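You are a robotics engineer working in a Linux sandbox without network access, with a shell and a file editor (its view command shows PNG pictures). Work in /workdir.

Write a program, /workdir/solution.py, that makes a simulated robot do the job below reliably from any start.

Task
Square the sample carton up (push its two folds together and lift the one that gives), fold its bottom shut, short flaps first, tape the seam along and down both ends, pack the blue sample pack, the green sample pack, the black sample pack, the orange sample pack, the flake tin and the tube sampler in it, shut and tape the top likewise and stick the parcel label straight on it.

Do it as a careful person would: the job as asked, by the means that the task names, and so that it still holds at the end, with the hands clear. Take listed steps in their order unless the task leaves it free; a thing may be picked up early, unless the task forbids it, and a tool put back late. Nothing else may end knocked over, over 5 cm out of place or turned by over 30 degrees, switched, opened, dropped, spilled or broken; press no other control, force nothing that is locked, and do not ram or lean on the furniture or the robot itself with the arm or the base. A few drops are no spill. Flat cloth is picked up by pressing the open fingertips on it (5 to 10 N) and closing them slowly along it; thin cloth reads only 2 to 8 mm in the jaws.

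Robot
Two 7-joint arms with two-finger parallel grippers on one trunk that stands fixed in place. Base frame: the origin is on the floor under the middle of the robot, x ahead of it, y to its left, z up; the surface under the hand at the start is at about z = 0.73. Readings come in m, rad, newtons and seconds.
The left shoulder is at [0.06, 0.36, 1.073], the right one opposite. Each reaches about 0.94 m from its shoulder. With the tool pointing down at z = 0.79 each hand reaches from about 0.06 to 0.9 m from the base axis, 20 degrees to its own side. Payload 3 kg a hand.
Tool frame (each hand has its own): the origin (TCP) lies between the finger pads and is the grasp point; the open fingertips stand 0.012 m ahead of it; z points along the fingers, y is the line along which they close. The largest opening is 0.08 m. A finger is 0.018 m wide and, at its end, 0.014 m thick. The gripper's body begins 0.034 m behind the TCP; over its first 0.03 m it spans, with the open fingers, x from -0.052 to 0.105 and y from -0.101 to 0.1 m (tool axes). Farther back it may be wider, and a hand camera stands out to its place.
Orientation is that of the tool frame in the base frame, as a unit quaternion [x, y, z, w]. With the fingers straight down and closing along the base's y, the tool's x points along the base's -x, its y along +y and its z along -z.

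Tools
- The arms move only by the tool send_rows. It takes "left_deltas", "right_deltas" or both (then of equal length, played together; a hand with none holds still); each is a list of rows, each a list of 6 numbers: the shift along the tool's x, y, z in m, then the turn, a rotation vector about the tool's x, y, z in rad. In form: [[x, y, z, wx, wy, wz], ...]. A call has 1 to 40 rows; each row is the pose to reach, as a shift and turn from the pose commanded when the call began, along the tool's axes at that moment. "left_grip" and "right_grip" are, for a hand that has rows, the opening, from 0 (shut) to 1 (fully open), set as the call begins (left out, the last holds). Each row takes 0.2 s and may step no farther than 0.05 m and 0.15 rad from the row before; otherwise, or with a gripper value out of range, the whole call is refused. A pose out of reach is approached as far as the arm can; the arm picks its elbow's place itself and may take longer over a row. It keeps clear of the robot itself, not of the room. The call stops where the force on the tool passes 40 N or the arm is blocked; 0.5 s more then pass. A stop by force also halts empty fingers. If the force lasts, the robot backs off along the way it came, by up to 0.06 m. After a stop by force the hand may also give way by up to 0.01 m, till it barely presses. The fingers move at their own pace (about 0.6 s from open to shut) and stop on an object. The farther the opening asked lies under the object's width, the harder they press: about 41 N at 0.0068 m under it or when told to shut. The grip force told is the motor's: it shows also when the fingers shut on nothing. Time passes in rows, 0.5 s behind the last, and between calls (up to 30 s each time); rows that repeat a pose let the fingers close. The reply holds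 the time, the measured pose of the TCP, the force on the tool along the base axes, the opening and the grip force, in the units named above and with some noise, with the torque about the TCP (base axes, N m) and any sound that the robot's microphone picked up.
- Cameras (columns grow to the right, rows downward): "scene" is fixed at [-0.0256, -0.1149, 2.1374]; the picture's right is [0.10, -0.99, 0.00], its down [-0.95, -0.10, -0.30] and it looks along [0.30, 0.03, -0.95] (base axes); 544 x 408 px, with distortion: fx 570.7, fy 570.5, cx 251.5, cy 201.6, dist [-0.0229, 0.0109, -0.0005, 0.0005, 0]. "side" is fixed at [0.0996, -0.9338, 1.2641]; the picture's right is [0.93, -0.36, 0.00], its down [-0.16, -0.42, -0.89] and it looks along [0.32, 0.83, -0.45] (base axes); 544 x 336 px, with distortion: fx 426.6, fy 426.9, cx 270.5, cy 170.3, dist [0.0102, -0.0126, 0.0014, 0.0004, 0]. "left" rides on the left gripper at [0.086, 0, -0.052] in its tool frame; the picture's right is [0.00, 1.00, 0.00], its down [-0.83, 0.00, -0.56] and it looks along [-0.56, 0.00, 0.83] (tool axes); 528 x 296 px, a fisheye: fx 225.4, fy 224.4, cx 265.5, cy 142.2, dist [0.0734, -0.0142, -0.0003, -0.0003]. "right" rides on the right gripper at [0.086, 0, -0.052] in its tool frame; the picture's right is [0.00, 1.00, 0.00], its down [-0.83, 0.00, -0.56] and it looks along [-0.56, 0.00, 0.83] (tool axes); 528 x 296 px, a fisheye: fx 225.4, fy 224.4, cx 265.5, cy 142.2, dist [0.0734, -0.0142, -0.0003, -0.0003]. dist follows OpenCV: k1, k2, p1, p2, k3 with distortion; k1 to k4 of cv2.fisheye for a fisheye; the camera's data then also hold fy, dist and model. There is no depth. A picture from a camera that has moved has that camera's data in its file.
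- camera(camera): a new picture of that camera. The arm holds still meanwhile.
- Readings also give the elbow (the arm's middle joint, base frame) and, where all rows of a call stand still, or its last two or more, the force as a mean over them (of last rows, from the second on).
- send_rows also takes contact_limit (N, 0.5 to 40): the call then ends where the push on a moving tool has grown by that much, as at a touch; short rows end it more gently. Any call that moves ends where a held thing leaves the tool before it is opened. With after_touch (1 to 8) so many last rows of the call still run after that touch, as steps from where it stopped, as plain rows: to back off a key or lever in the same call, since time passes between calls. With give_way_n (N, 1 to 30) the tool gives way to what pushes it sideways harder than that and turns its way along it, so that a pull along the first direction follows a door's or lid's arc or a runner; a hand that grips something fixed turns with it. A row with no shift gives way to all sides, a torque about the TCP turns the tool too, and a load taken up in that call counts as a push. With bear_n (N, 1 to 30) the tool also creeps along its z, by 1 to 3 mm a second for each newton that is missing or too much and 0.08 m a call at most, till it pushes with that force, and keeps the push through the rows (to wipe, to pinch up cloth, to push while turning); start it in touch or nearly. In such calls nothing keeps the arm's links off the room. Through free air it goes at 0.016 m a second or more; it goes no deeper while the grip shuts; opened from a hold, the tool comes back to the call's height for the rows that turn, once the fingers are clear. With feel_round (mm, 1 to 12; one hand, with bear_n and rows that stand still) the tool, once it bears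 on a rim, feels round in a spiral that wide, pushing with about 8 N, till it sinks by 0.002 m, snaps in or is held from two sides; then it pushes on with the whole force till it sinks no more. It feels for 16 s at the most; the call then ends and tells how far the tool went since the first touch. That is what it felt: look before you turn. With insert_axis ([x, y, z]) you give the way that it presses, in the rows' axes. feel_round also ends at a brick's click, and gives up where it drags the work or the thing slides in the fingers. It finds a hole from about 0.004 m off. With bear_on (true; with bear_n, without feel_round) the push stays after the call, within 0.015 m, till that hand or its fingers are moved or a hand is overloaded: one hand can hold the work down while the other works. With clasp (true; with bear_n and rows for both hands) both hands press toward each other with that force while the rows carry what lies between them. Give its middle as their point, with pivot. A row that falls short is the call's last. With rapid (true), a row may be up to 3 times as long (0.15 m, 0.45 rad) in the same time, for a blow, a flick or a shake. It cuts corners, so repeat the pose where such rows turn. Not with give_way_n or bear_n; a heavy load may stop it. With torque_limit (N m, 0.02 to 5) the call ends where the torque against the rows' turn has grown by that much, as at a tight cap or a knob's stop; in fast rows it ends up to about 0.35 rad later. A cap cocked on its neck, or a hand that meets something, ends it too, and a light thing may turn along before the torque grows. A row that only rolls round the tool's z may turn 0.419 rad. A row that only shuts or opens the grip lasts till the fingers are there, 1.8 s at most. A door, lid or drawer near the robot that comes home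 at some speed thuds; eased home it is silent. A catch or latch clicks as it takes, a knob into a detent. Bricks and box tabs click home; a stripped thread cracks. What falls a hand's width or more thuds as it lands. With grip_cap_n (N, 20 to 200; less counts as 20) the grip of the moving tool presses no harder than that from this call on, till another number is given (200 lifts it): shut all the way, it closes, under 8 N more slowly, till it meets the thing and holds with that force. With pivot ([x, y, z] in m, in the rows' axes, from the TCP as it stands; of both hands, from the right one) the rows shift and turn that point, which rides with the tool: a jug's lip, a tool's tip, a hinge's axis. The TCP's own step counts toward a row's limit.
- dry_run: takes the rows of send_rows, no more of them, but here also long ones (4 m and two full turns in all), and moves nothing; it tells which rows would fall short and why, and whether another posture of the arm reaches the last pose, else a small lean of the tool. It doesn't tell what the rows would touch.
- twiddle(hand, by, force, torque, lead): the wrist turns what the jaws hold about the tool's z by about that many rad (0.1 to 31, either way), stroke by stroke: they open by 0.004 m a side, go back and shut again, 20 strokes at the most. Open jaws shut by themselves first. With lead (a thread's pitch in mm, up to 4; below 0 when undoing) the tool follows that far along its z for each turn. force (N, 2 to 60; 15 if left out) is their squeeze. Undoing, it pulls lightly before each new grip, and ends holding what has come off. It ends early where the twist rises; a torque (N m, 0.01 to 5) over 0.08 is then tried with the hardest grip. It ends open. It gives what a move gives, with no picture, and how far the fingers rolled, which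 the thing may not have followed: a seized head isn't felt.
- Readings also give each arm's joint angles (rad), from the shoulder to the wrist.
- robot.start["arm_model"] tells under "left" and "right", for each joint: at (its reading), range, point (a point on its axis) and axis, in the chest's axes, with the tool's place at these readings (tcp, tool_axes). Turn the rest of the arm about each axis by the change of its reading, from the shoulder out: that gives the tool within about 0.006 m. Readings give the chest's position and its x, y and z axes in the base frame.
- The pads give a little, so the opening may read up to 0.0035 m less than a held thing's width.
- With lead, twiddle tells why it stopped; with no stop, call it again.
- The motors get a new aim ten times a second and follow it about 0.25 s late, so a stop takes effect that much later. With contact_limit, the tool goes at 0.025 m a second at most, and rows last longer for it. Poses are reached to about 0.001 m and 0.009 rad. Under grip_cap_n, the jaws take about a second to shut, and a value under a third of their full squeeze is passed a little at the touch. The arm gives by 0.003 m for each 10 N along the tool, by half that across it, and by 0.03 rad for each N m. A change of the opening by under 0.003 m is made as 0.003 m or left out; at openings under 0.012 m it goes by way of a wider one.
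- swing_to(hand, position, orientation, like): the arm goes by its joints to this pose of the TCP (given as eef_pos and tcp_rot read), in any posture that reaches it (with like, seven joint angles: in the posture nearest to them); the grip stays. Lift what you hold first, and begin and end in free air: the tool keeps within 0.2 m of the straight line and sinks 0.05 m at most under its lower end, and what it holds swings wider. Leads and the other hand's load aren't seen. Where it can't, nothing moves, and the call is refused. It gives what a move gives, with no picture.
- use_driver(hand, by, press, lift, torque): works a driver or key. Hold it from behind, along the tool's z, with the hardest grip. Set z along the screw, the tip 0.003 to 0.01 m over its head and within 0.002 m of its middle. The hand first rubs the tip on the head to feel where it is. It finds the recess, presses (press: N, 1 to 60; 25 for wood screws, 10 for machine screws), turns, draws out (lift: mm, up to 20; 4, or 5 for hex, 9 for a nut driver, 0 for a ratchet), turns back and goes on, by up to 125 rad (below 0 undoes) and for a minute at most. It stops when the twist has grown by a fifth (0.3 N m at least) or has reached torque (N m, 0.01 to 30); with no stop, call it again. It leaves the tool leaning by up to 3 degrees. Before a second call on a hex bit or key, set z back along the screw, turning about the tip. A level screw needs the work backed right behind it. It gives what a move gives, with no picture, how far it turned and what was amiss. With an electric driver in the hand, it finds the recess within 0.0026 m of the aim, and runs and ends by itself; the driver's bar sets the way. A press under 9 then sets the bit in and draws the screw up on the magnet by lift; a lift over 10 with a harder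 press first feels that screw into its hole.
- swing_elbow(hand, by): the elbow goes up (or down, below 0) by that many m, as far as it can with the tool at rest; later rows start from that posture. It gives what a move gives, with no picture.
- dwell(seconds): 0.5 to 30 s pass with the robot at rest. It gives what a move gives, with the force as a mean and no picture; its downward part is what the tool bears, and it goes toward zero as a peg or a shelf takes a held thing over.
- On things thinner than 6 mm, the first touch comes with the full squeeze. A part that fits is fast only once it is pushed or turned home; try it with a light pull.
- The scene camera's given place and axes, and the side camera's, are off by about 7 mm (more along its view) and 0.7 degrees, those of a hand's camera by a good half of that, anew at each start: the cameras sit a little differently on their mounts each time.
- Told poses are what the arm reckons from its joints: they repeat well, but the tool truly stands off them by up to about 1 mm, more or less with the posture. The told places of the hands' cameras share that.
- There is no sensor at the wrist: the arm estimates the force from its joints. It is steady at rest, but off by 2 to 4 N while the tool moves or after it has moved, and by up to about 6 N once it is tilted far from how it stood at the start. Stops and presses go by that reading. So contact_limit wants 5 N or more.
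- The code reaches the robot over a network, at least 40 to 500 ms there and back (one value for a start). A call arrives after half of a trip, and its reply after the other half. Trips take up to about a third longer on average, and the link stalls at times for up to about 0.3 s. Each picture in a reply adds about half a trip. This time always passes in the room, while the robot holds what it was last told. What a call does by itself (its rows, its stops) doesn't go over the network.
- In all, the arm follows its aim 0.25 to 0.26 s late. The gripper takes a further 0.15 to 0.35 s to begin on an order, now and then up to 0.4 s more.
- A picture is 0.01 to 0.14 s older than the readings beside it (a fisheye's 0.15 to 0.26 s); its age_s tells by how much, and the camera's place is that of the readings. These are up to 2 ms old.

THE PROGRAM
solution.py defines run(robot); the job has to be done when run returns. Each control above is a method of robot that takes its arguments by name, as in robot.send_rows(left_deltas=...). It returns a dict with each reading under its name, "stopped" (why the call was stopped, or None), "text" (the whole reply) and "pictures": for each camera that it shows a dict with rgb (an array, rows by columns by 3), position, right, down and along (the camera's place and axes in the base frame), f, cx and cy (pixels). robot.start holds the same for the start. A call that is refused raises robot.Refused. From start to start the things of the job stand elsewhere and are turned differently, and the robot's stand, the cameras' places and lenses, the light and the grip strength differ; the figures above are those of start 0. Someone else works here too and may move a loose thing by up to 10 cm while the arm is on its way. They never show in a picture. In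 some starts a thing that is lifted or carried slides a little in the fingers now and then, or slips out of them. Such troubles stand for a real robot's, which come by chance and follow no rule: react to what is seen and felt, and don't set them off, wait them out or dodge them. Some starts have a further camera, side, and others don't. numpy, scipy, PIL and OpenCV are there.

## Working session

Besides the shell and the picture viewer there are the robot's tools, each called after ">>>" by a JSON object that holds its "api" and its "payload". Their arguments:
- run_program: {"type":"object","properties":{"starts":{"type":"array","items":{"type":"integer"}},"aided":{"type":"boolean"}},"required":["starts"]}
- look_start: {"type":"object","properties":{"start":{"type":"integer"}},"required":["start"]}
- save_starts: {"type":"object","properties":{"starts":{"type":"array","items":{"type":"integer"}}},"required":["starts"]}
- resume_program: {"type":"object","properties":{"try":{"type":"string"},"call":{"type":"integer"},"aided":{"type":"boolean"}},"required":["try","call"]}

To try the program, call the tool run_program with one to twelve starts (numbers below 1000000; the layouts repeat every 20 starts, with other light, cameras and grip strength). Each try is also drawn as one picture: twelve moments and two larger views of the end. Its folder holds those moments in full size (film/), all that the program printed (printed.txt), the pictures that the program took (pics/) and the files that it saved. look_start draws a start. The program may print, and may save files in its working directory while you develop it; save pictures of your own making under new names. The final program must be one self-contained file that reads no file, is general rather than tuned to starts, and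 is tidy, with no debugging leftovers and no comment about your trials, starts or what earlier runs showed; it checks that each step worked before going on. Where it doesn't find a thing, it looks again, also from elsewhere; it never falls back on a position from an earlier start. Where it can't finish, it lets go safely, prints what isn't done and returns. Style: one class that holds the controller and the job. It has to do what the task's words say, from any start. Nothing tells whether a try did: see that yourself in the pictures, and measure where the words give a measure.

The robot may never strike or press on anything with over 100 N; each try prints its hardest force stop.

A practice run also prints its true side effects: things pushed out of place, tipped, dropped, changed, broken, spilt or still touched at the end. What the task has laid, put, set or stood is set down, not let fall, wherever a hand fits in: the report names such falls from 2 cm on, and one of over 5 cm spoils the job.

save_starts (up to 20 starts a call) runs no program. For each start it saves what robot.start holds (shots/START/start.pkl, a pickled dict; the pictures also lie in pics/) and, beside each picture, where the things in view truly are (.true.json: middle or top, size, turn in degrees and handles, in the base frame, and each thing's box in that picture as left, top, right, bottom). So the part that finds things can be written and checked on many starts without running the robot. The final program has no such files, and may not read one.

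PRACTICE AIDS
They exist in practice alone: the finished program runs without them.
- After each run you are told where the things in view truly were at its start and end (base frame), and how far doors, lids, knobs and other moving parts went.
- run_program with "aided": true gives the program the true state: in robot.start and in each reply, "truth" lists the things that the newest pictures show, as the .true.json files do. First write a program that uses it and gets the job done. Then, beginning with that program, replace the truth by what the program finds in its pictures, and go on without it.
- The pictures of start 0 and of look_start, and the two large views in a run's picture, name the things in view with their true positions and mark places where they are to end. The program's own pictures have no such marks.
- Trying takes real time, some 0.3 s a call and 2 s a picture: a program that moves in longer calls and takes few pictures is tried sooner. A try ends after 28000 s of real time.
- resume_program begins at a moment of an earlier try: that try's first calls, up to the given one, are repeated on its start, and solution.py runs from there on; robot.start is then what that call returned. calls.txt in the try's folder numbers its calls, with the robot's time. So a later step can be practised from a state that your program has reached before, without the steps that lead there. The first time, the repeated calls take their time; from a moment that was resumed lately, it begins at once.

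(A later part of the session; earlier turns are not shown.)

```bash
cd /workdir; cat src/p2_see.py src/p3_find.py
```

```text
    # ------------------------------------------------------------------ seeing

    def read_picture(self, name, picture):
        """A picture with its colours told from the table top's, and a mask of what is free to see."""
        rgb = cv2.GaussianBlur(picture['rgb'].astype(np.float32), (0, 0), 0.6)
        log = np.log(rgb + 8)
        hue = np.dstack([log[..., 0] - log[..., 1], log[..., 2] - log[..., 1]])
        rows, columns = np.indices(hue.shape[:2])
        free = np.ones(hue.shape[:2], bool)
        if name in HANDS:
            aside, below = np.abs(columns - picture['cx']), rows - picture['cy']
            fingers = (below > 0.26 * picture['f']) & (aside > (self.opening(name) - 0.01) * 4.8 * picture['f'])
            if self.reading[name + '_grip_force'] > 1.5 and self.opening(name) > 0.04:
                fingers |= (below > -0.2 * picture['f']) & (aside < 0.42 * picture['f'])
            free = ~fingers & (np.hypot(aside, below) < 1.12 * picture['f'])
        green = free & (np.abs(hue - (-0.16, -0.11)) < (0.11, 0.13)).all(2) & (rgb[..., 1] > 45)
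        if green.mean() > 0.06 or name not in self.table_hue:
            self.table_hue[name] = np.median(hue[green], 0) if green.any() else vec(-0.16, -0.11)
        level = np.median(rgb[..., 1][green]) if green.any() else 110
        return dict(picture, name=name, free=free, hue=(hue - self.table_hue[name]).astype(np.float32),
                    light=log[..., 1] - np.float32(np.log(level + 8)))

    def camera_pose(self, view, mount=None):
        """A camera's place and axes, put right by what is known of how it sits on its mount."""
        mount = self.mount.get(view['name'], np.zeros(6)) if mount is None else mount
        axes = np.column_stack([view['right'], view['down'], view['along']])
        return view['position'] + axes @ mount[:3], axes @ Rotation.from_rotvec(mount[3:]).as_matrix()

    def project(self, view, points, mount=None):
        eye, axes = self.camera_pose(view, mount)
        x, y, z = np.moveaxis((points - eye) @ axes, -1, 0)
        k = view['dist']
        if view.get('model') == 'fisheye':
            radius = np.hypot(x, y) + 1e-12
            angle = np.minimum(np.arctan2(radius, z), 1.5)
            scale = angle * np.polyval([*k[3::-1], 1], angle ** 2) / radius
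        else:
            z = np.maximum(z, 0.01)
            scale = np.polyval([k[1], k[0], 1], (x * x + y * y) / z ** 2) / z
        return np.stack([view['cx'] + view['f'] * x * scale, view['cy'] + view['fy'] * y * scale], -1)

    @staticmethod
    def sample(image, pixels):
        flat = pixels.reshape(-1, pixels.shape[-2], 2).astype(np.float32)
        values = cv2.remap(image.astype(np.float32), flat, None, cv2.INTER_LINEAR)
        return values.reshape(pixels.shape[:-1] + image.shape[2:])

    def values_at(self, views, measure, points):
        """A measure of the pictures at points in the room, and whether any picture shows them."""
        total = seen = 0
        for view in views:
            pixels = self.project(view, points)
            free = self.sample(view['free'], pixels) > 0.99
            total, seen = total + free * self.sample(measure(view), pixels), seen + free
        return total / np.maximum(seen, 1), seen > 0

    @staticmethod
    def hued(view, hue, spread):
        return np.exp(-((view['hue'] - np.float32(hue)) ** 2).sum(2) / (2 * spread ** 2))

    def brown(self, view):
        """1 on card, wood and all that is redder, 0 on the table top."""
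        return np.clip(view['hue'] @ vec(*CARD_HUE) / (vec(*CARD_HUE) ** 2).sum(), 0, 1.2)

    def search(self, views, measure, height, size, around, reach, yaws, step=0.003, rim=0.012, taken=()):
        """The place and turn at which a level rectangle holds most of a measure, and its rim least, away from places taken."""
        span = np.arange(0, reach + np.hypot(*size[:2]) / 2 + rim, step)
        span = np.r_[-span[:0:-1], span]
        grid = np.stack(np.broadcast_arrays(around[0] + span, around[1] + span[:, None], height), -1)
        values, seen = self.values_at(views, measure, grid)
        layers = np.dstack([values * seen, seen]).astype(np.float32)
        inner = tuple(2 * int(s / step / 2) + 1 for s in size[:2])
        outer = tuple(n + 2 * int(round(rim / step)) for n in inner)
        middle, best = len(span) // 2, (-np.inf, None)
        for yaw in yaws:
            turned = cv2.warpAffine(layers, cv2.getRotationMatrix2D((middle, middle), yaw, 1), layers.shape[:2])
            inside = cv2.boxFilter(turned, -1, inner, normalize=False)
            border = cv2.boxFilter(turned, -1, outer, normalize=False) - inside
            score = inside[..., 0] / np.prod(inner) - border[..., 0] / np.maximum(border[..., 1], 1)
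            score[np.hypot(span, span[:, None]) > reach] = -np.inf
            places = around[:2] + heading(yaw)[:2] * span[:, None] + heading(yaw + 90)[:2] * span[:, None, None]
            for place in taken:
                score[np.linalg.norm(places - place[:2], axis=2) < 0.04] = -np.inf
            if score.max() > best[0]:
                best = (score.max(), vec(*places.reshape(-1, 2)[score.argmax()], yaw))
        return best

    def outline_points(self, view, blocks, mount, spacing):
        """Points on the blocks' outline in a view: block, place in it, pixel, and the way out there."""
        owners, places, runs = [], [], []
        for owner, halves in enumerate(blocks[:, 4]):
            for axis in np.flatnonzero(halves > spacing / 2):
                count = int(2 * halves[axis] / spacing)
                edge = [(t, a, b) for t in (2 * np.arange(count) + 1) / count - 1 for a in (-1, 1) for b in (-1, 1)]
                places.append(np.roll(edge, axis, 1))
                owners += [owner] * len(edge)
                runs += [blocks[owner, 1 + axis]] * len(edge)
        owners, places, runs = np.array(owners), np.vstack(places), np.array(runs)
        points = self.block_points(blocks, owners, places)
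        eye = self.camera_pose(view, mount)[0]
        aside = np.cross(unit(points - eye), runs)
        slanted = np.linalg.norm(aside, axis=1) > 0.3
        aside = unit(aside + 1e-9)
        one, other = (meets(eye, points + aside * gap - eye, blocks) for gap in (0.0002, -0.0002))
        aside *= np.where(one, -1, 1)[:, None]
        keep = slanted & (one != other) & ~meets(eye, points + aside * 0.007 - eye, blocks)
        pixels, ahead, beside = (self.project(view, (points + shift)[keep], mount)
                                 for shift in (0, runs * 0.001, aside * 0.001))
        out = unit(ahead - pixels + 1e-12) @ [[0, 1], [-1, 0]]
        out *= np.sign(((beside - pixels) * out).sum(1, keepdims=True))
        return owners[keep], places[keep], pixels, out

    @staticmethod
    def block_points(blocks, owners, places):
        return blocks[owners, 0] + np.einsum('ni,nij->nj', places * blocks[owners, 4], blocks[owners, 1:4])

    def edge_offsets(self, view, image, pixels, out, reach):
        """How far out from each pixel the image steps down, how high the step is, and if it can be seen."""
        offsets = np.arange(-reach - 2, reach + 2.01, 0.5)
        lines = pixels[:, None] + offsets[:, None] * out[:, None]
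        sideways = (out @ [[0, 1], [-1, 0]])[:, None]
        profile, bright = (np.mean([self.sample(layer, lines + sideways * s) for s in (-1.2, 0, 1.2)], 0)
                           for layer in (image, np.exp(view['light'])))
        free = self.sample(view['free'], lines).min(1) > 0.99
        steps, sharp = (sum(line[:, 4 - k:-4 - k] - line[:, 4 + k:len(offsets) - 4 + k] for k in (1, 2, 3, 4)) / 4
                        for line in (profile, profile * bright))
        offsets = offsets[4:-4]
        peak = (steps * np.exp(-(offsets / reach) ** 2 / 2)).argmax(1)
        near = np.abs(offsets - offsets[peak, None]) < 1.6
        # Hue alone puts an edge too far toward its darker side; weighted by brightness it does not.
        weights = near * (np.maximum(sharp - 0.6 * (sharp * near).max(1, keepdims=True), 0) + 1e-6)
        return weights @ offsets / weights.sum(1), (steps * near).max(1), free

    def fit(self, views, measure, shape, start, spread, reaches=(8, 5, 3, 2), spacing=0.008, calibrate=False):
        """Fit the outline of shape(*values) to the edges of a measure of the pictures.

        Gives the values, and the share of the outline in view that lies on such an edge.
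        With calibrate, the cameras' seats on their mounts are fitted too.
        """
        names = sorted({view['name'] for view in views})
        count = len(start)
        prior = np.concatenate([start] + [np.zeros(6) if calibrate else self.mount[name] for name in names])
        spread = np.r_[spread, [0.003, 0.003, 0.007, 0.006, 0.006, 0.006] * len(names) * calibrate]
        values, images, share = prior.copy(), [measure(view) for view in views], 0

        def mount(view, trial):
            return trial[count:].reshape(-1, 6)[names.index(view['name'])]

        for reach in reaches:
            blocks, found, shown = shape(*values[:count]), [], 0
            for view, image in zip(views, images):
                owners, places, pixels, out = self.outline_points(view, blocks, mount(view, values), spacing)
                if len(owners):
                    offsets, heights, free = self.edge_offsets(view, image, pixels, out, reach)
                    good = free & (heights > 0.2)
                    shown += free.sum()
                    found.append((view, owners[good], places[good], (pixels + offsets[:, None] * out)[good], out[good]))
            if sum(len(entry[1]) for entry in found) < 6:
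                return values[:count], 0

            def misses(trial):
                blocks = shape(*trial[:count])
                return np.concatenate([((self.project(view, self.block_points(blocks, owners, places), mount(view, trial))
                                         - edge) * out).sum(1) for view, owners, places, edge, out in found])

            miss = misses(values)
            nudges = np.eye(len(spread), len(values)) * spread[:, None] * 0.01
            slopes = np.column_stack([misses(values + nudge) - miss for nudge in nudges]) * 100
            away, change = (values - prior)[:len(spread)] / spread, np.zeros(len(spread))
            for width in np.geomspace(reach, max(reach / 5, 0.5), 6):
                weighted = slopes.T / (1 + ((miss + slopes @ change) / width) ** 2) ** 2
                change = -np.linalg.solve(weighted @ slopes + np.eye(len(spread)), weighted @ miss + away)
            values[:len(spread)] += change * spread
            share = (np.abs(miss + slopes @ change) < 1.2).sum() / max(shown, 1)
        if calibrate:
            self.mount.update(zip(names, values[count:].reshape(-1, 6)))
        return values[:count], share


    def seek(self, views, measure, shape, start, reach, turns, step=0.01):
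        """Shift and turn shape(x, y, yaw, ...) to where a measure is highest within its outline and lowest without."""
        span = np.arange(-reach, reach + 1e-6, step)
        shifts = np.array([(x, y, 0) for x in span for y in span if np.hypot(x, y) <= reach + 1e-6])
        scores = np.zeros((len(turns), len(shifts)))
        for view, (row, turn) in product(views, enumerate(turns)):
            blocks = shape(*start[:2], start[2] + turn, *start[3:])
            owners, places, _, out = self.outline_points(view, blocks, None, 0.025)
            if len(owners):
                pixels = self.project(view, self.block_points(blocks, owners, places) + shifts[:, None])
                for gap in (-6, -2.5, 2.5, 6):
                    free = self.sample(view['free'], pixels + out * gap) * self.sample(view['free'], pixels - out * gap)
                    scores[row] -= np.sign(gap) * (free * self.sample(measure(view), pixels + out * gap)).mean(1)
        row, column = np.unravel_index(scores.argmax(), scores.shape)
        return start + np.r_[shifts[column, :2], turns[row], np.zeros(len(start) - 3)]

    # ------------------------------------------------------------------ finding things

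    @staticmethod
    def painted(view, *paints):
        """1 where the nearest of the known colours is one of these."""
        if 'paints' not in view:
            apart = (np.dstack([view['hue'], view['light']])[:, :, None] - np.float32([*PAINTS.values()])) * (1, 1, 0.25)
            nearness = np.exp(-(apart ** 2).sum(3) / 0.03) + 1e-30
            view['paints'] = dict(zip(PAINTS, np.moveaxis(nearness / nearness.sum(2, keepdims=True), 2, 0)))
        return sum(view['paints'][paint] for paint in set(paints))

    def foreign(self, view):
        """1 on whatever has neither the table top's colour nor that of wood and card."""
        return 1 - np.maximum(self.hued(view, CARD_HUE, 0.13), self.hued(view, (0, 0), 0.07))

    def red(self, view):
        return np.clip((view['hue'][..., 0] - 0.45) / 0.3, 0, 1) * np.clip((view['hue'][..., 1] + 0.35) / 0.2, 0, 1)

    def white(self, view):
        return np.clip(view['light'] / 0.4, 0, 1.2) * self.hued(view, WHITE_HUE, 0.2)

    def picture(self, hand):
        return self.read_picture(hand, self.call('camera', camera=hand)['pictures'][hand])

    def look(self, targets, azimuths, tilt, distance):
        """Views of a target for each hand that has one, from the first side that is well within reach (mirrored for the right hand)."""
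        def build(azimuth):
            return {hand: [viewpoint(target, azimuth * OUTWARD[hand][1], tilt, distance)] for hand, target in targets.items()}

        self.begin(build, zip(azimuths), 0.08)
        return [self.picture(hand) for hand in targets]

    def find_flat_carton(self, views, around, reach):
        """Middle of the lower long wall and the turn toward the fold that gives, or None."""
        size = (LENGTH + WIDTH + CARD, WALL + 2 * FLAP)
        score, (x, y, yaw) = self.search(views, self.brown, TABLE + 0.008, size, around, reach, range(0, 180, 3), 0.005, 0.015)
        if score < 0.45:
            return None
        # The slit between the upper flaps lies nearer to the fold that stays.
        slits = np.array([[[vec(x, y, TABLE + 0.008) + spin(Z, yaw + turn) @ (along, across, 0)
                            for across in np.r_[-0.12:-0.06:0.005, 0.06:0.12:0.005]]
                           for along in np.arange(-0.05, -0.02, 0.001)] for turn in (0, 180)])
        light = self.values_at(views, lambda view: view['light'], slits)[0].mean(2)
        yaw += 180 * (light.min(1) - np.median(light, 1)).argmin()
        return vec(*(vec(x, y, 0) - heading(yaw) * WIDTH / 2)[:2], wrap(yaw), 2)

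    def find_board(self, views, around):
        def covered(view):
            return 1 - self.hued(view, (0, 0), 0.1)

        guess = self.search(views, covered, TABLE + BOARD[2], BOARD, around, 0.15, range(0, 180, 3), 0.005, 0.015)[1]
        return self.fit(views, covered, flat_blocks(TABLE, BOARD), guess, (0.005, 0.005, 3), (5, 3, 2))[0]

    def find_goods(self, views, item, around, reach, foot=None):
        """Place and turn of one of the goods and the height that it lies at, or None. Down in the carton, it is harder to make out."""
        name, size, paint, least, _ = item
        sure = 0.7 if foot else 1

        def looks(view):
            return self.painted(view, paint, 'white') + self.painted(view, paint) * 0.15 / least * (paint != 'white')

        taken = [place for other, place in self.goods.items() if other != name and place is not None]
        score, guess = self.search(views, looks, (foot or TABLE + BOARD[2]) + size[2], size, around, reach, range(0, 180, 5),
                                   rim=0.009, taken=taken)
        on_board = meets(vec(*guess[:2], 1), -Z[None], flat_blocks(TABLE, BOARD)(*self.places['board']))[0]
        foot = foot or TABLE + BOARD[2] * on_board
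        place, share = self.fit(views, self.foreign, flat_blocks(foot, size), guess, (0.005, 0.005, 4), (4, 3, 2), 0.005)
        top = vec(*place[:2], foot + size[2]) + np.array(list(product(*np.outer(size[:2], np.linspace(-0.45, 0.45, 12)), [0]))) @ spin(Z, -place[2])
        marked = self.values_at(views, lambda view: self.painted(view, paint), top)[0].mean()
        self.note(name, place, score, share, marked)
        return np.r_[place, foot] if score > 0.58 * sure and share > 0.45 * sure and marked > least * sure else None

    def find_gun(self, views, around, reach):
        """Place of the red disc on the tape gun's roll and the gun's turn, or None."""
        score, guess = self.search(views, self.red, GUN_LEVEL + 0.023, (0.055, 0.055), around, reach, (0,), rim=0.02)
        guess = self.seek(views, self.red, gun_blocks, guess, 0.005, range(-180, 180, 6), 0.005)
        place, share = self.fit(views, self.red, gun_blocks, guess, (0.01, 0.01, 5), (6, 4, 3, 2), 0.006)
        self.note('gun', place, score, share)
        return place if score > 0.4 and share > 0.4 else None

    def find_label(self, views, around, reach, height=FEEDER, yaw=0):
        """Place of the label's middle and its turn, or None."""
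        score, guess = self.search(views, self.white, TABLE + height, LABEL, around, reach, yaw + np.arange(-45, 46, 3))
        place, share = self.fit(views, self.white, flat_blocks(TABLE + height, (*LABEL, 0.0004)), guess,
                                (0.005, 0.005, 4), (4, 3, 2), 0.005)
        self.note('label', place, score, share)
        return place if score > 0.4 and share > 0.4 else None

    def find_leaflet(self, views, around):
        guess = self.seek(views, self.white, leaflet_blocks, vec(*around[:2], 0), 0.15, range(-20, 21, 4), 0.0125)
        return self.fit(views, self.white, leaflet_blocks, guess, (0.02, 0.02, 5), (6, 4, 3), 0.015)[0]

    def note(self, *items):
        pass
```

```bash
cd /workdir; cat src/p4_job.py
```

```text
    # ------------------------------------------------------------------ surveying

    def survey(self):
        """Find the flat carton, fit the hand cameras' seats on its outline, and find what stands around it."""
        for ahead in (0.47, 0.38, 0.58):
            self.approach({hand: [(vec(ahead, 0, 1.23) + OUTWARD[hand] * 0.22, lean(X, 15, -X))] for hand in HANDS}, 0.08)
            above = [self.picture(hand) for hand in HANDS]
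            guess = self.find_flat_carton(above, vec(ahead + 0.08, -0.05), 0.3)
            if guess is None:
                continue
            middle = vec(*guess[:2], TABLE) + heading(guess[2]) * WIDTH / 2
            views = self.look({hand: middle + OUTWARD[hand] * 0.27 for hand in HANDS}, (180, 150, 120, 90), 0, 0.3)
            views += self.look(dict.fromkeys(HANDS, middle), (98, 125), 0, 0.42)
            carton, share = self.fit(views, self.brown, carton_shape, guess, (0.02, 0.02, 5, 0.01), (9, 6, 4, 3, 2, 2), calibrate=True)
            self.note('flat', carton, share, self.mount)
            self.places = {'board': self.find_board(above[:1] + views[:1], middle + Y * 0.3),
                           'gun': self.find_gun(views[1::2], middle - Y * 0.25, 0.2),
                           'label': self.find_label(above[1:] + views[1:2], middle - Y * 0.42, 0.2)}
            if share > 0.6 and all(place is not None for place in self.places.values()):
                self.places['leaflet'] = self.find_leaflet(above, vec(self.places['board'][0] + 0.225, middle[1] + 0.05))
                self.note(self.places)
                self.carton = self.former = carton
                return self.mark_things()

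    def mark_things(self):
        """Put blocks round the things that the arms have to keep clear of."""
        gun, label = self.places['gun'], self.places['label']
        self.things.update(
            board=flat_blocks(TABLE, (*BOARD[:2], 0.04))(*self.places['board']),
            gun=np.array([level_block(*gun[:2], gun[2] + turn, TABLE, (0.102, 0.06, 0.055)) for turn in (0, 60, 120)]
                         + [level_block(*(gun - spin(Z, gun[2]) @ (0.04, 0.026, 0))[:2], gun[2], TABLE, (0.3, 0.04, 0.045))]),
            feeder=flat_blocks(TABLE, (0.14, 0.12, FEEDER))(*(label + heading(label[2]) * 0.02)),
            leaflet=leaflet_blocks(*self.places['leaflet'], 0.15))

    def rate_places(self, stages, places, bar=-3, laden=False):
        """The room that the stages leave at each place. Places that come under the bar are not followed up."""
        plans, room, kept = [stages(place) for place in places], np.ones(len(places)), np.arange(len(places))
        while kept.size and (options := [next(plans[index], None) for index in kept])[0]:
            room[kept] = np.minimum(room[kept], self.least_rooms(sum(options, []), laden=laden).reshape(len(kept), -1).max(1))
            kept = kept[room[kept] > bar]
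        return room

    def choose_place(self, rate, near, margin, best=None, most=-1):
        """The nearest place with a margin that is rated as having room enough, else the roomiest, if it beats the best so far."""
        board, gun = self.places['board'], self.places['gun']
        grid = np.array([*product(board[0] + np.arange(-0.075, 0.08, 0.025), np.arange(board[1] - 0.21, gun[1] + 0.14, -0.025), range(-10, 95, 10))])
        grid = grid[np.argsort(np.linalg.norm(wrap(grid - near, 180) * (1, 1, 0.002), axis=1))]
        places = grid[[margin(place) > 0 and self.clearance(placed(FOOTPRINT, place)).min() > 0.02 for place in grid]]
        for first in range(0, len(places), 24):
            if most < 0.6:
                room = np.minimum(rate(places[first:first + 24], most), 0.6)
                if room.max() > most:
                    best, most = places[first + room.argmax()], room.max() + 0.02
        self.note('places', len(places), best, most)
        if best is None:
            raise RuntimeError('there is no room for the carton')
        return best

    def off_gun(self, place):
        """How far the carton at a place stays from where the hand comes down on the gun."""
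        return placed(FOOTPRINT, place)[:, 1].min() - self.places['gun'][1] - (0.09 if 'gun left' in self.places else 0.115)

    def off_goods(self, place):
        """How far its spread flaps stay from where the hand comes down on the goods."""
        return self.places['board'][1] - 0.165 - placed(WINGS, place)[:, 1].max()

    # ------------------------------------------------------------------ watching the carton

    def carton_axes(self):
        """The middle of the standing carton's rim, and the directions along and across its seam."""
        return axes_at(self.carton, self.carton[RIM])

    def expect(self, part, value):
        """The next moves are to change the carton so; the next look tells whether they did."""
        self.former, self.carton = self.carton, self.carton.copy()
        self.carton[part] = value

    def fit_carton(self, views, guess, turns=range(-24, 25, 6), loose=1):
        """Fit the carton where it is expected and, if it is loose and not there, wherever it may have been moved."""
        folds = (3, 10, 10, 10, 10, 1e-6) if len(guess) > RIM else (8 if guess[CORNER] > 5 else 0.01,)
        fit = partial(self.fit, views, self.brown, carton_shape, spread=np.r_[vec(0.01, 0.01, 4) * loose, folds], reaches=(10, 6, 4, 3, 2))
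        fits = [fit(guess)]
        if fits[0][1] < 0.6 and loose == 1:
            fits.append(fit(self.seek(views, self.brown, carton_shape, guess, 0.13, turns)))
        self.note('carton', *[part for pair in fits for part in pair])
        return max(fits, key=itemgetter(1))

    def see_carton(self):
        """Look at the carton with the empty hands, and from other sides if it is not made out."""
        hands = [hand for hand in HANDS if hand not in self.held]
        for attempt in range(3):
            middle = carton_shape(*self.carton)[:, 0].mean(0)
            self.views = self.look(dict.fromkeys(hands, middle), (120, 90, 150, 60)[attempt:], 0, 0.38 + 0.03 * attempt)
            values, share = self.fit_carton(self.views, self.carton, range(-90, 90, 6))
            rivals = [self.former] * (self.former is not self.carton)
            if share < 0.7 and len(self.carton) < RIM:
                rivals += [np.r_[self.carton[:3], corner] for corner in range(10, 100, 20)]
            for guess in rivals:
                other, rival = self.fit_carton(self.views, guess)
                values, share = (other, rival) if rival > share + 0.05 else (values, share)
            if share > 0.45:
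                self.carton = self.former = values
                return
        raise RuntimeError('the carton was not found')

    def confirm_carton(self, hands):
        """Just before the hands come down: a look from where they are, in case the carton has been moved."""
        self.views = [self.picture(hand) for hand in hands]
        values, share = self.fit_carton(self.views, self.carton, loose=0.03)
        if share < 0.7:
            other, rival = self.fit_carton(self.views, self.carton)
            if rival > max(0.5, share + 0.15):
                values, share = other, rival
            if np.linalg.norm(values[:2] - self.carton[:2]) > 0.012:
                self.expect(slice(3), values[:3])
                raise RuntimeError('the carton has been moved')
        return values if share > 0.6 else self.carton

    # ------------------------------------------------------------------ setting the carton up

    def make_room(self):
        """Slide the lying carton, if need be, till the hands fit in at both folds. Tells which hand pushes, and its tilt."""
        def gap(lying, points):
            return self.clearance(placed(points, lying)).min()

        def best(places, enough, least):
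            return self.rank(lambda *variant: {hand: way[:1] + way[2:-3:4] + way[-3:] for hand, way in squaring_plan(*variant).items()},
                             product(places, HANDS[::-1], (12, -12)), enough, least)[0]

        for least in (0.2, 0.2, 0, -0.3):
            if gap(self.carton, FINGER_ROOM[:9 if self.carton[CORNER] > 20 else None]) > 0.001:
                with suppress(RuntimeError):
                    return best([self.carton], 0.25, least)[1:]
            places = [slid(np.r_[self.carton[:3], 2], *slide) for slide in SLIDES]
            self.drag(best([place for place in places if gap(place, FLAT_ROOM) > 0.003], 0.5, -0.5)[0])
        raise RuntimeError('there is no room at the folds')

    def drag(self, goal):
        """Press the carton flat with both hands and slide it to the goal."""
        plan = self.begin(partial(drag_plan, self.carton, goal), zip(range(0, 360, 90)), 0.048)
        self.confirm_carton(HANDS)
        self.expect(slice(3), goal[:3])
        self.move(portion(plan, 1, 2), step=0.02)
        for hand in HANDS:
            self.bear(hand, 8)
        self.move({hand: [shifted(pose, self.aim[hand][0] - way[1][0]) for pose in way[2:-1]] for hand, way in plan.items()},
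                  step=0.006, turn=0.04, rest=1)
        self.move(portion(plan, -1), step=0.015)
        self.see_carton()

    def square_up(self):
        """Push the folds together, lift the one that gives, and bend the creases on till the carton stays square."""
        pusher, tilt = self.make_room()
        stop, along, plan = OTHER[pusher], heading(self.carton[2]), squaring_plan(self.carton, pusher, tilt)
        self.approach(plan, {pusher: 0, stop: 0.064})
        self.confirm_carton(HANDS)
        self.move(portion(plan, 1, 2), rest=1)
        if self.move(portion(plan, 2, 3), step=0.006, contact_limit=7):
            raise RuntimeError('something lies beside a fold')
        self.expect(CORNER, 40)
        self.move(portion(plan, 3, 4), step=0.004, rest=1)
        self.move(portion(plan, 4, -2), step=0.008)
        self.bear(pusher, 24)
        top = plan[stop][-2]
        self.move({stop: [shifted(self.aim[stop], Z * 0.02 - along * 0.008), shifted(top, Z * 0.03 - along * 0.19), shifted(top, Z * 0.03)]})
        self.move({stop: [shifted(top, Z * 0.003)]}, 0 if round(along[0]) else None, 0.006)
        self.bear(stop, 14)
        self.move({pusher: [shifted(self.aim[pusher], Z * 0.01 + along * 0.01), plan[pusher][-1]]})
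        self.carton[:2] = (top[0] + along * 0.017)[:2]
        self.overbend(stop)

    def overbend(self, hand):
        """With the fingertips on the upper wall, bend the carton on as far as it goes, and let it spring back."""
        def way(angles, lifts):
            return {hand: [shifted(start, upright @ (heading(angle) - heading(99)) * WIDTH + Z * lift) for angle, lift in zip(angles, lifts)]}

        start, upright = self.aim[hand], np.column_stack([heading(self.carton[2]), Z, 0 * Z])
        self.expect(CORNER, 90)
        self.move(way((106, 113, 121, 129, 138), (0.0015, 0.003, 0.003, 0.003, 0.003)), step=0.008)
        self.call('dwell', seconds=10)
        self.move(way((128, 120, 110, 100, 100), (0.004, 0.005, 0.007, 0.01, 0.06)), step=0.01)
        self.see_carton()

    def stand_up(self):
        """Stand the squared carton on its top flaps, where its bottom flaps are within reach."""
        best = self.rank(lambda *pinch: portion(stand_up_plan(self.carton, self.carton, *pinch), 0, 5), PINCHES, 0.6)
        pinches = [(*pinch, flip) for pinch in best for flip in (180, 0)]
        goal = self.choose_place(partial(self.rate_places, partial(bottom_stages, self.carton, pinches)), vec(*self.carton[:2], 20), self.off_gun)
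        (hand, way), = self.begin(partial(stand_up_plan, self.carton, goal), pinches, 0.032).items()
        self.confirm_carton([hand])
        self.move({hand: way[1:2]})
        self.move({hand: way[2:3]}, step=0.015, rest=1)
        if self.squeeze(hand, 0) < 0.001:
            raise RuntimeError('the flap was not caught')
        self.carton = vec(*goal, 90, 0, 0, 0, 0, HIGH_RIM)
        self.carry({hand: way[2:-1]}, step=0.025, turn=0.1)
        self.move({hand: way[-1:]}, step=0.008, rest=1)
        self.squeeze(hand, 0.032)
        self.shift(hand, -self.aim[hand][1][:, 2] * 0.05)
        self.see_carton()

    # ------------------------------------------------------------------ folding

    def work(self, works, seconds=0.5, angle=None, goal=None, slow=0.008):
        """Both hands do one of the works astride the carton and stay so long. The flaps should then rest at the angle.

        With a goal, the hands slide the carton there before they leave.
        """
        flaps, apart, points, leave = works[0]
        places = [self.carton[:3].copy()] if goal is None else slide_places(self.carton, goal)
        plan = self.begin(partial(work_plan, self.carton[RIM], places), product(works, (0, 180)), 0 if apart else 0.048)
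        self.confirm_carton(HANDS)
        self.expect(flaps, angle or self.carton[flaps])
        for first, last, step in ((1, 2, 0.02), (2, 6, 0.008), (6, 8, slow), (8, None, 0.008)):
            self.move(portion(portion(plan, 0, len(points)), first, last), step=step)
        self.call('dwell', seconds=seconds)
        self.carton[:3] = places[-1]
        self.move(portion(plan, len(points), -len(leave)), step=0.008, turn=0.05, rest=1)
        self.move(portion(plan, -len(leave)), step=0.025)
        self.see_carton()

    def slide_for(self, stages, holds, margin=lambda place: 1, laden=False):
        """Slide the standing carton by one of the holds to where the stages are within reach, unless it is about as well off here."""
        def slide(place):
            yield work_plans(self.carton[RIM], slide_places(here, place), *holds)

        def rate(places, bar):
            room = self.rate_places(stages, places, bar, laden)
            room[room > bar] = np.minimum(room[room > bar], self.rate_places(slide, places[room > bar]) + 0.2)
            return room

        for _ in range(2):
            here = vec(*self.carton[:2], wrap(self.carton[2] - 40, 180) + 40)
            room = self.rate_places(stages, [here], laden=laden)[0] + 0.15 if margin(here) > -0.015 else -1
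            goal = self.choose_place(rate, here, margin, here, room)
            if goal is here:
                return
            self.work(holds, goal=goal)

    def bend_flaps(self, work, seconds, angle, slow=0.008):
        """Do a work on the flaps while the long ones are spread."""
        self.slide_for(partial(work_stages, self.carton[RIM], [work]), OPEN_HOLDS)
        self.work([work], seconds, angle, slow=slow)

    def spread_long_flaps(self):
        self.work([SPREAD_LONG], 1, -58)

    def spread_short_flaps(self):
        self.bend_flaps(SPREAD_SHORT, 1, -58)

    def fold_short_flaps(self):
        """Bend the short flaps of the empty carton in so far that they stay down."""
        self.bend_flaps(FOLD_SHORT, 10, 80)

    def fold_long_flaps(self):
        """Where the long flaps meet the edges of the short ones, these slip down only if they are given time."""
        self.bend_flaps(FOLD_LONG, 10, 45, 0.00035)

    def fold_top(self):
        """Fold the short flaps in, and hold them down on the goods while the long ones go over them."""
        if self.carton[SHORT].max() > 0:
            self.spread_long_flaps()
        self.slide_for(top_stages, OPEN_HOLDS)
        rim, along, across = self.carton_axes()
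        end, side, holder = self.rank(partial(folding_plan, rim, along, across), FOLDS)[0]
        self.approach(folding_plan(rim, along, across, end, side, holder), 0.048)
        self.confirm_carton(HANDS)
        plan = short_flap_plan(rim, along, end, holder)
        self.move(portion(plan, 1, 2), step=0.02)
        self.move(portion(plan, 2), step=0.008)
        self.carton[SHORT] = 55
        self.call('dwell', seconds=8)
        self.expect(LONG, 45)
        for hand, way, grip, step, force in long_flap_stages(rim, along, across, end, side, holder):
            self.move({hand: way}, grip, step)
            if force:
                self.bear(hand, force)
        self.call('dwell', seconds=10)
        self.move(astride(rim, across * side * OUTWARD[holder][1], FOLD_LONG[3]), step=0.02)
        self.see_carton()
```

```bash
cd /workdir; cat src/p4b_tape.py src/p4c_pack.py src/p6_run.py
```

```text
    # ------------------------------------------------------------------ taping

    def see_gun(self):
        """Look at the tape gun from over its handle, and from farther off if it is not there. Gives its place."""
        for _ in range(4):
            known = self.places['gun']
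            self.approach({'right': raised('right', gun_grip(known), 0.13, 0.05)}, 0.048)
            place = self.find_gun([self.picture('right')], known, 0.13)
            if place is None:
                place = self.find_gun(self.look({'right': gun_grip(known)[0]}, (180, 150, 210), 0, 0.45), known, 0.35)
            if place is not None:
                self.places['gun'] = place
                self.mark_things()
                if np.linalg.norm(gun_grip(place)[0] - gun_grip(known)[0]) < 0.015:
                    return place
        raise RuntimeError('the tape gun was not found')

    def close_on_gun(self, grip):
        self.move({'right': raised('right', grip, 0.04, 0)}, step=0.015, rest=2)
        if abs(self.squeeze('right', 0) - 0.022) > 0.004:
            raise RuntimeError('the tape gun was not caught')

    def free_gun(self, place):
        """Where the hand does not fit over the gun's handle, draw the gun a little way by the top of the handle."""
        shift, = self.rank(lambda shift: {'right': [gun_grip(place + shift)]}, zip(GUN_SHIFTS), 0.4)[0]
        if any(shift):
            way = self.begin(lambda pitch: {'right': raised('right', gun_nip(place, pitch), 0.1, 0) + [gun_nip(place + shift, pitch)]},
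                             zip((0, 20)), enough=0.3)['right']
            self.close_on_gun(way[1])
            self.move({'right': way[2:]}, step=0.005, rest=1)
            self.squeeze('right', 0.048)
            self.move({'right': raised('right', way[2], 0.05)})
        self.places['gun'] = self.places['gun left'] = place + shift
        return self.see_gun()

    def take_gun(self):
        """Take the tape gun by its handle and lift it."""
        place = self.see_gun()
        if self.off_gun(self.carton) < -0.03:
            raise RuntimeError('the tape gun lies too near the carton')
        if np.linalg.norm(place[:2] - self.places.get('gun left', 0 * X)[:2]) > 0.02:
            place = self.free_gun(place)
        self.close_on_gun(gun_grip(place))
        self.places.setdefault('gun home', place)
        self.held['right'], self.seat = 'gun', SEAT
        del self.things['gun']
        self.move({'right': raised('right', gun_grip(place), 0.05)}, step=0.01)
        self.move({'right': raised('right', gun_grip(place), 0.1, 0.2, 0.35)}, step=0.03)

    def put_gun_back(self):
        way = raised('right', gun_grip(self.places['gun home'], self.seat), 0.35, 0.2, 0.1, 0.03, 0.005, -0.002)
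        self.approach({'right': way[:3]})
        self.move({'right': way[1:4]}, step=0.03, rest=2)
        self.move({'right': way[4:]}, step=0.0016, contact_limit=6)
        self.release('right', 0.048)
        self.move({'right': way[3:1:-1]})
        self.places['gun'] = self.places['gun left'] = self.places.pop('gun home')
        self.mark_things()

    def lean_on(self, plan, holds):
        """The left hand goes over the carton, to come down in one of the ways that leave room for the gun. Gives the low pose."""
        def build(*hold):
            pose = plan(*hold)['left'][0]
            return {'left': [shifted(pose, Z * 0.1), pose]}

        return self.begin(build, self.rank(plan, holds), 0.078)['left'][1]

    def hold_shut(self, low, angles):
        """The left fingers follow the long flaps down through these angles: fingers that slid on them would drag the carton."""
        for angle in np.radians(angles):
            width = WIDTH - 2 * (0.068 * np.sin(angle) - CARD * np.cos(angle))
            self.move({'left': [shifted(low, Z * (0.068 * np.cos(angle) - 0.002))]}, width, 0.015)
        self.bear('left', 22)

    def see_seam(self):
        """Tell from the left hand's picture, as it holds the flaps shut, just where the carton and its seam are."""
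        views = [self.picture('left')]
        self.expect(slice(4, 8), 90)
        self.carton = self.fit(views, self.brown, carton_shape, self.carton, (0.01, 0.01, 4) + (1e-6,) * 6, (24, 16, 10, 6, 4, 3, 2))[0]
        rim, along, across = self.carton_axes()
        ends, part = np.array(list(product(np.arange(-0.015, 0.0151, 0.0005), repeat=2))), np.linspace(0, 1, 45)[:, None]
        lines = rim + Z * CARD + along * (part - 0.5) * 0.21 + across * (ends @ np.c_[1 - part, part].T)[..., None]
        light = self.values_at(views, lambda view: view['light'] - cv2.blur(view['light'], (9, 9)), lines)[0].mean(1)
        near, far = ends[light.argmin()]
        self.note('seam', self.carton, near, far, light.min())
        if light.min() < -0.06:
            self.carton[:3] += (*across[:2] * (near + far) / 2, np.degrees((far - near) / 0.21))
        self.note('seam', self.carton)

    def stand_back(self, away):
        self.move({'left': [shifted(self.aim['left'], Z * 0.03), shifted(self.aim['left'], Z * 0.08 + away * 0.08)]})
        self.park('left')

    def roll(self, points, step=0.006, leg=None, sound='rip'):
        """Take the gun through points of its stroke. A leg of the taping counts as done once its sound is heard."""
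        rim, along, _ = self.carton_axes()
        self.sounds = ''
        self.move({'right': stroke(rim, along, points, self.seat)}, step=step, turn=0.04)
        if sound in self.sounds:
            self.untaped.discard(leg)
        return sound in self.sounds

    def feel_roller(self):
        """Touch a flap beside the seam with the roller, to learn how far it stands out of the hand."""
        rim, along, across = self.carton_axes()
        high, low = stroke(rim - across * 0.045, along, [(0.095, 0.034, 80), (0.095, -0.006, 80)], self.seat)
        self.move({'right': [shifted(high, Z * 0.03), high]}, step=0.02, rest=3)
        free = self.force('right')[2]
        if not self.move({'right': [low]}, step=0.002, contact_limit=6):
            raise RuntimeError('the roller did not meet the carton')
        height = self.pose('right')[0][2] - low[0][2] - 0.006 + (self.force('right')[2] - free) * 0.00005
        self.note('roller', height - CARD - 0.0125)
        self.seat = shifted(self.seat, X * (CARD + 0.0125 - height))
        self.roll([(0.12, 0.04, 85), (0.15, 0.03, 88)], 0.02)

    def tape_seam(self):
        """Run the tape up the far end, along the seam and down the near end while the left hand steadies the carton."""
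        self.slide_for(partial(taping_stages, self.carton[RIM]), WALL_HOLDS, self.off_gun, True)
        self.take_gun()
        self.see_carton()
        rim, along, across = self.carton_axes()
        self.approach({'right': stroke(rim, along, WHOLE_STROKE)})
        low = self.lean_on(partial(far_end_plan, rim, along), FAR_END_HOLDS)
        self.confirm_carton(['left'])
        self.hold_shut(low, range(40, 90, 8))
        self.see_seam()
        self.feel_roller()
        self.roll(FAR_END[1:2], 0.025)
        self.roll(FAR_END[2:3], 0.004, 'far end')
        self.roll(FAR_END[3:4], 0.006, 'far end')
        if 'far end' in self.untaped:
            raise RuntimeError('the tape did not take at the far end')
        self.roll(FAR_END[4:7], 0.003)
        self.roll(FAR_END[7:])
        across *= np.sign(across[1])
        self.stand_back(across - along * 0.7)
        self.roll(SEAM, 0.006, 'seam')
        self.hold_shut(self.lean_on(partial(near_end_plan, *self.carton_axes()[:2]), NEAR_END_HOLDS), (60, 88))
        self.roll(NEAR_END[:2], 0.003)
        self.roll(NEAR_END[2:4], 0.003)
        self.roll(NEAR_END[4:5], 0.003)
        self.roll(NEAR_END[5:], 0.006, 'near end')
        for point in CUT:
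            if self.roll([point], 0.006, 'cut', 'snap'):
                break
        self.roll(GUN_AWAY[:1], 0.01)
        self.roll(GUN_AWAY[1:], 0.025)
        self.stand_back(across)
        self.put_gun_back()
        self.see_carton()

    def sees_tape(self):
        """Whether the last views show the tape along the seam: where it does not gleam, it is less blue than the card."""
        rim, along, across = self.carton_axes()
        grid = rim + Z * CARD + along * np.linspace(-0.1, 0.1, 21)[:, None, None] + across * vec(-0.05, -0.01, 0.01, 0.05)[:, None]
        tints = [self.sample(view['hue'][..., 1], self.project(view, grid)) @ (0.5, -0.5, -0.5, 0.5) for view in self.views]
        self.note('tape', np.max(tints, 0).round(2))
        return np.percentile(np.max(tints, 0), 70) > 0.15

    def is_taped(self):
        return not self.untaped and self.sees_tape()

    # ------------------------------------------------------------------ turning over

    def turn_over(self):
        """Slide the carton round till its long walls face the hands, clasp it between them and roll it over."""
        self.slide_for(turning_stages, WALL_HOLDS)
        foot, _, across = axes_at(self.carton, 0)
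        plan, clasp = turn_over_plan(foot, across * np.sign(across[1])), dict(bear_n=10, clasp=True)
        self.approach(plan, 0.056)
        self.confirm_carton(HANDS)
        self.move(portion(plan, 1, 3), step=0.02)
        self.move(portion(plan, 3, 4), step=0.004, rest=10, **clasp)
        self.carry(portion(plan, 3, 5), step=0.006, **clasp)
        self.carry(portion(plan, 4, -3), step=0.015, turn=0.08, **clasp)
        self.move(portion(plan, -3, -2), step=0.005, rest=1, **clasp)
        self.move(portion(plan, -2, -1), step=0.01)
        self.move(portion(plan, -1))
        self.see_carton()
        if not self.sees_tape():
            self.carton[4:] = 0, 0, 0, 0, LOW_RIM
            self.untaped = set(LEGS)

    # ------------------------------------------------------------------ packing

    def see_goods(self, items, around, distance=0.33):
        """Look down on a place and find goods there."""
        views = self.look({'left': vec(*around[:2], TABLE)}, (110, 145, 180), -30, distance)
        for item in items:
            self.goods[item[0]] = self.find_goods(views, item, around, 0.75 * distance)

    def grip_gently(self, hand, width, press):
        """The goods crush in a full grip, or when the jaws meet them at speed: close on them in small steps."""
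        for spare in (0.0064, 0.0032, 0):
            self.squeeze(hand, width - press + spare)
        return self.reading[hand + '_grip_force'] > 1.5

    def take_goods(self, index):
        """Look at one of the goods from over it, take it and lift it."""
        def grip(hand, turn, *heights):
            x, y, yaw, level = self.goods[name]
            return {hand: raised(hand, gripping(vec(x, y, level + size[2] - BITE), heading(yaw + turn)), *heights)}

        name, size, *_, press = item = GOODS[index]
        if not self.goods:
            self.see_goods(GOODS[::-1], self.places['board'])
        for attempt in range(7):
            known = self.goods[name]
            if known is None:
                self.see_goods([item], self.places['board'] - Y * 0.07 * attempt, 0.33 + 0.02 * attempt)
                continue
            turns = sorted((0, 180), key=lambda turn: abs(wrap(known[2] + turn - 135)))
            hand, turn = self.rank(lambda *variant: grip(*variant, 0.13, 0, 0.22), product(HANDS, turns), 0.3)[0]
            self.approach(grip(hand, turn, 0.13, 0, 0.22), 0.08)
            place = self.goods[name] = self.find_goods([self.picture(hand)], item, known, 0.12)
            if place is None:
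                continue
            place[2] = known[2] + wrap(place[2] - known[2], 180)
            if np.linalg.norm(place[:2] - known[:2]) > 0.025 or abs(place[2] - known[2]) > 15:
                continue
            way = grip(hand, turn, 0.032, 0, 0.022, 0.1, 0.22)[hand]
            self.move({hand: way[:1]}, size[1] + 0.018, 0.03, rest=1)
            if not self.move({hand: way[1:2]}, step=0.005, contact_limit=8) and self.grip_gently(hand, size[1], press):
                self.held[hand], self.goods[name] = name, None
                self.move({hand: way[2:3]}, step=0.008)
                self.move({hand: way[3:]}, step=0.03)
                return
            self.squeeze(hand, size[1] + 0.018)
            self.move({hand: way[2:4]})
        raise RuntimeError(f'the {name} could not be taken')

    def over_stack(self, index):
        """Bring a hand over a stack and make sure of the carton's place. Gives that hand and its way down."""
        def build(hand, side):
            return {hand: packing_way(self.carton, index, side)}

        sides = sorted((1, -1), key=lambda side: -side * heading(self.carton[2])[0])
        hand, side = self.rank(build, product(self.held or HANDS, sides), 0.3)[0]
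        self.approach(build(hand, side))
        self.carton = self.former = self.confirm_carton([hand])
        return hand, build(hand, side)[hand]

    def pack(self, index):
        """Put one of the goods on its stack, at a place where the flaps do not hang over the other goods."""
        if not self.held:
            self.slide_for(packing_stages, OPEN_HOLDS, self.off_goods)
            self.take_goods(index)
        hand, way = self.over_stack(index)
        self.move({hand: way[1:2]}, step=0.03, rest=1)
        self.move({hand: way[2:]}, step=0.005, contact_limit=7)
        self.note('short', self.pose(hand)[0] - way[-1][0])
        self.release(hand, GOODS[index][1][1] + 0.013)
        self.move({hand: way[2::-1]}, step=0.025)

    def is_packed(self, index):
        """Look into the carton for one of the goods."""
        if self.held:
            return False
        self.over_stack(index)
        return self.find_goods(self.views, GOODS[index], self.carton, 0.075, TABLE + 2 * CARD + PACK[2] * (index // 2)) is not None

    # ------------------------------------------------------------------ labelling

    def choose_roll(self):
        """How far the hand that pinches the label is rolled, for its wrist to stay within reach."""
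        self.wrist_roll, = self.rank(partial(label_pinch, self.places['label']), zip(LABEL_ROLLS), 0.3, starts=self.joints)[0]
        return self.wrist_roll

    def take_label(self):
        """Look at the label on its feeder, pinch its free end and peel it off."""
        for attempt in range(3):
            around = vec(*self.places['label'][:2], TABLE + FEEDER)
            place = self.find_label(self.look({'right': around}, (270, 225, 180), -25, 0.22 + 0.08 * attempt), around, 0.12)
            if place is not None:
                break
        else:
            raise RuntimeError('the label was not found')
        self.places['label'] = place
        plan = label_pinch(place, self.choose_roll())
        self.approach(plan, 0.04)
        self.move(portion(plan, 1, 2), step=0.02, rest=1)
        self.move(portion(plan, 2, 3), step=0.008, rest=1)
        self.move(portion(plan, 3, 4), step=0.005, rest=1)
        self.squeeze('right', 0)
        self.move(portion(plan, 4), step=0.008)
        if self.find_label([self.picture('right')], place, 0.03) is not None:
            raise RuntimeError('the label was not caught')
        self.held['right'] = 'label'

    def lay_label(self):
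        """Set the label's hanging end on the carton's top beside the seam, and lay the rest down after it."""
        if not self.held:
            self.slide_for(partial(label_stages, self.choose_roll()), WALL_HOLDS)
            self.take_label()
        self.see_carton()
        plan = self.begin(partial(label_arc, self.carton, self.wrist_roll), LAYS)
        self.confirm_carton(['right'])
        self.move(portion(plan, 1, 2), step=0.02, rest=5)
        self.move(portion(plan, 2, 3), step=0.005, rest=2)
        self.move(portion(plan, 3, -1), step=0.008)
        self.move(portion(plan, -1), step=0.002, contact_limit=6)
        self.release('right', 0.014)
        self.shift('right', self.aim['right'][1][:, 2] * -0.07, step=0.006)
        self.see_carton()

    def label_on_carton(self):
        """Place and turn of the label in the last views of the carton, or None."""
        return self.find_label(self.views, self.carton, 0.09, LOW_RIM + CARD, self.carton[2])

    def press_label(self):
        """Press the label down from end to end with the fingertips."""
        def build(hand, turn):
            ways = [pressing(vec(x, y, TABLE + LOW_RIM + CARD) + heading(yaw) * ahead, heading(yaw + turn), 0, 1) for ahead in (0.04, 0, -0.04)]
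            return {hand: [ways[0][0]] + [way[1] for way in ways]}

        x, y, yaw = self.label_on_carton()
        (hand, way), = self.begin(build, product(HANDS[::-1], (180, 0)), 0.035).items()
        for pose in way[1:]:
            self.move({hand: [shifted(pose, Z * 0.03), pose]}, step=0.02)
            self.bear(hand, 8)
            self.shift(hand, Z * 0.035, step=0.01)
        self.see_carton()

    def is_labelled(self):
        place = self.label_on_carton()
        return place is not None and abs(wrap(place[2] - self.carton[2], 180)) < 6

    # ------------------------------------------------------------------ the job

    def steps(self):
        """Each step of the job: its name, how it is done, and how to tell that it worked."""
        def flaps_between(flaps, low, high):
            return lambda: low < self.carton[flaps].min() and self.carton[flaps].max() < high

        return [
            ('finding the things', self.survey, lambda: self.carton is not None),
            ('squaring the carton up', self.square_up, lambda: self.carton[CORNER] > 75),
            ('standing it up', self.stand_up, lambda: len(self.carton) > RIM),
            ('spreading the long bottom flaps', self.spread_long_flaps, flaps_between(LONG, -135, -25)),
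            ('folding the short bottom flaps', self.fold_short_flaps, flaps_between(SHORT, 45, 135)),
            ('folding the long bottom flaps', self.fold_long_flaps, flaps_between(LONG, 25, 135)),
            ('taping the bottom', self.tape_seam, self.is_taped),
            ('turning the carton over', self.turn_over, lambda: self.carton[RIM] < WALL + FLAP / 2),
            ('spreading the long top flaps', self.spread_long_flaps, flaps_between(LONG, -135, -25)),
            ('spreading the short top flaps', self.spread_short_flaps, flaps_between(SHORT, -135, -25)),
            *((f'packing the {name}', partial(self.pack, index), partial(self.is_packed, index)) for index, (name, *_) in enumerate(GOODS)),
            ('shutting the top', self.fold_top, flaps_between(LONG, 25, 135)),
            ('taping the top', self.tape_seam, self.is_taped),
            ('laying the label on', self.lay_label, lambda: self.label_on_carton() is not None),
            ('pressing the label down straight', self.press_label, self.is_labelled)]

    def back_off(self):
        """Bring the hands clear, with the gun put back. A hand that holds nothing of the job opens."""
        self.aim = {hand: self.pose(hand) for hand in HANDS}
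        grips = {hand: min(self.opening(hand) + 0.015, 0.08) for hand in HANDS if hand not in self.held}
        with suppress(*self.troubles):
            self.move({hand: raised(hand, shifted(pose, -pose[1][:, 2] * 0.02), 0.06) for hand, pose in self.aim.items()}, grips, 0.012)
        for hand in HANDS:
            with suppress(*self.troubles):
                self.put_gun_back() if self.held.get(hand) == 'gun' else self.park(hand)

    def attempt(self, name, step, worked):
        """Do a step till it has worked. After a trouble, back off and look at the carton anew."""
        for _ in range(4):
            try:
                step()
            except self.troubles as trouble:
                print(f'Trouble in {name}: {trouble}')
                self.note('TROUBLE', name, trouble)
                self.back_off()
                if self.carton is not None:
                    with suppress(*self.troubles):
                        self.see_carton()
            with suppress(*self.troubles):
                if worked():
                    return True
        return False

    def run(self):
        steps = self.steps()
        while steps and self.attempt(*steps[0]):
            del steps[0]
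        self.back_off()
        print('Not done: ' + ', '.join(name for name, *_ in steps) if steps else 'The parcel is packed, taped and labelled.')
```

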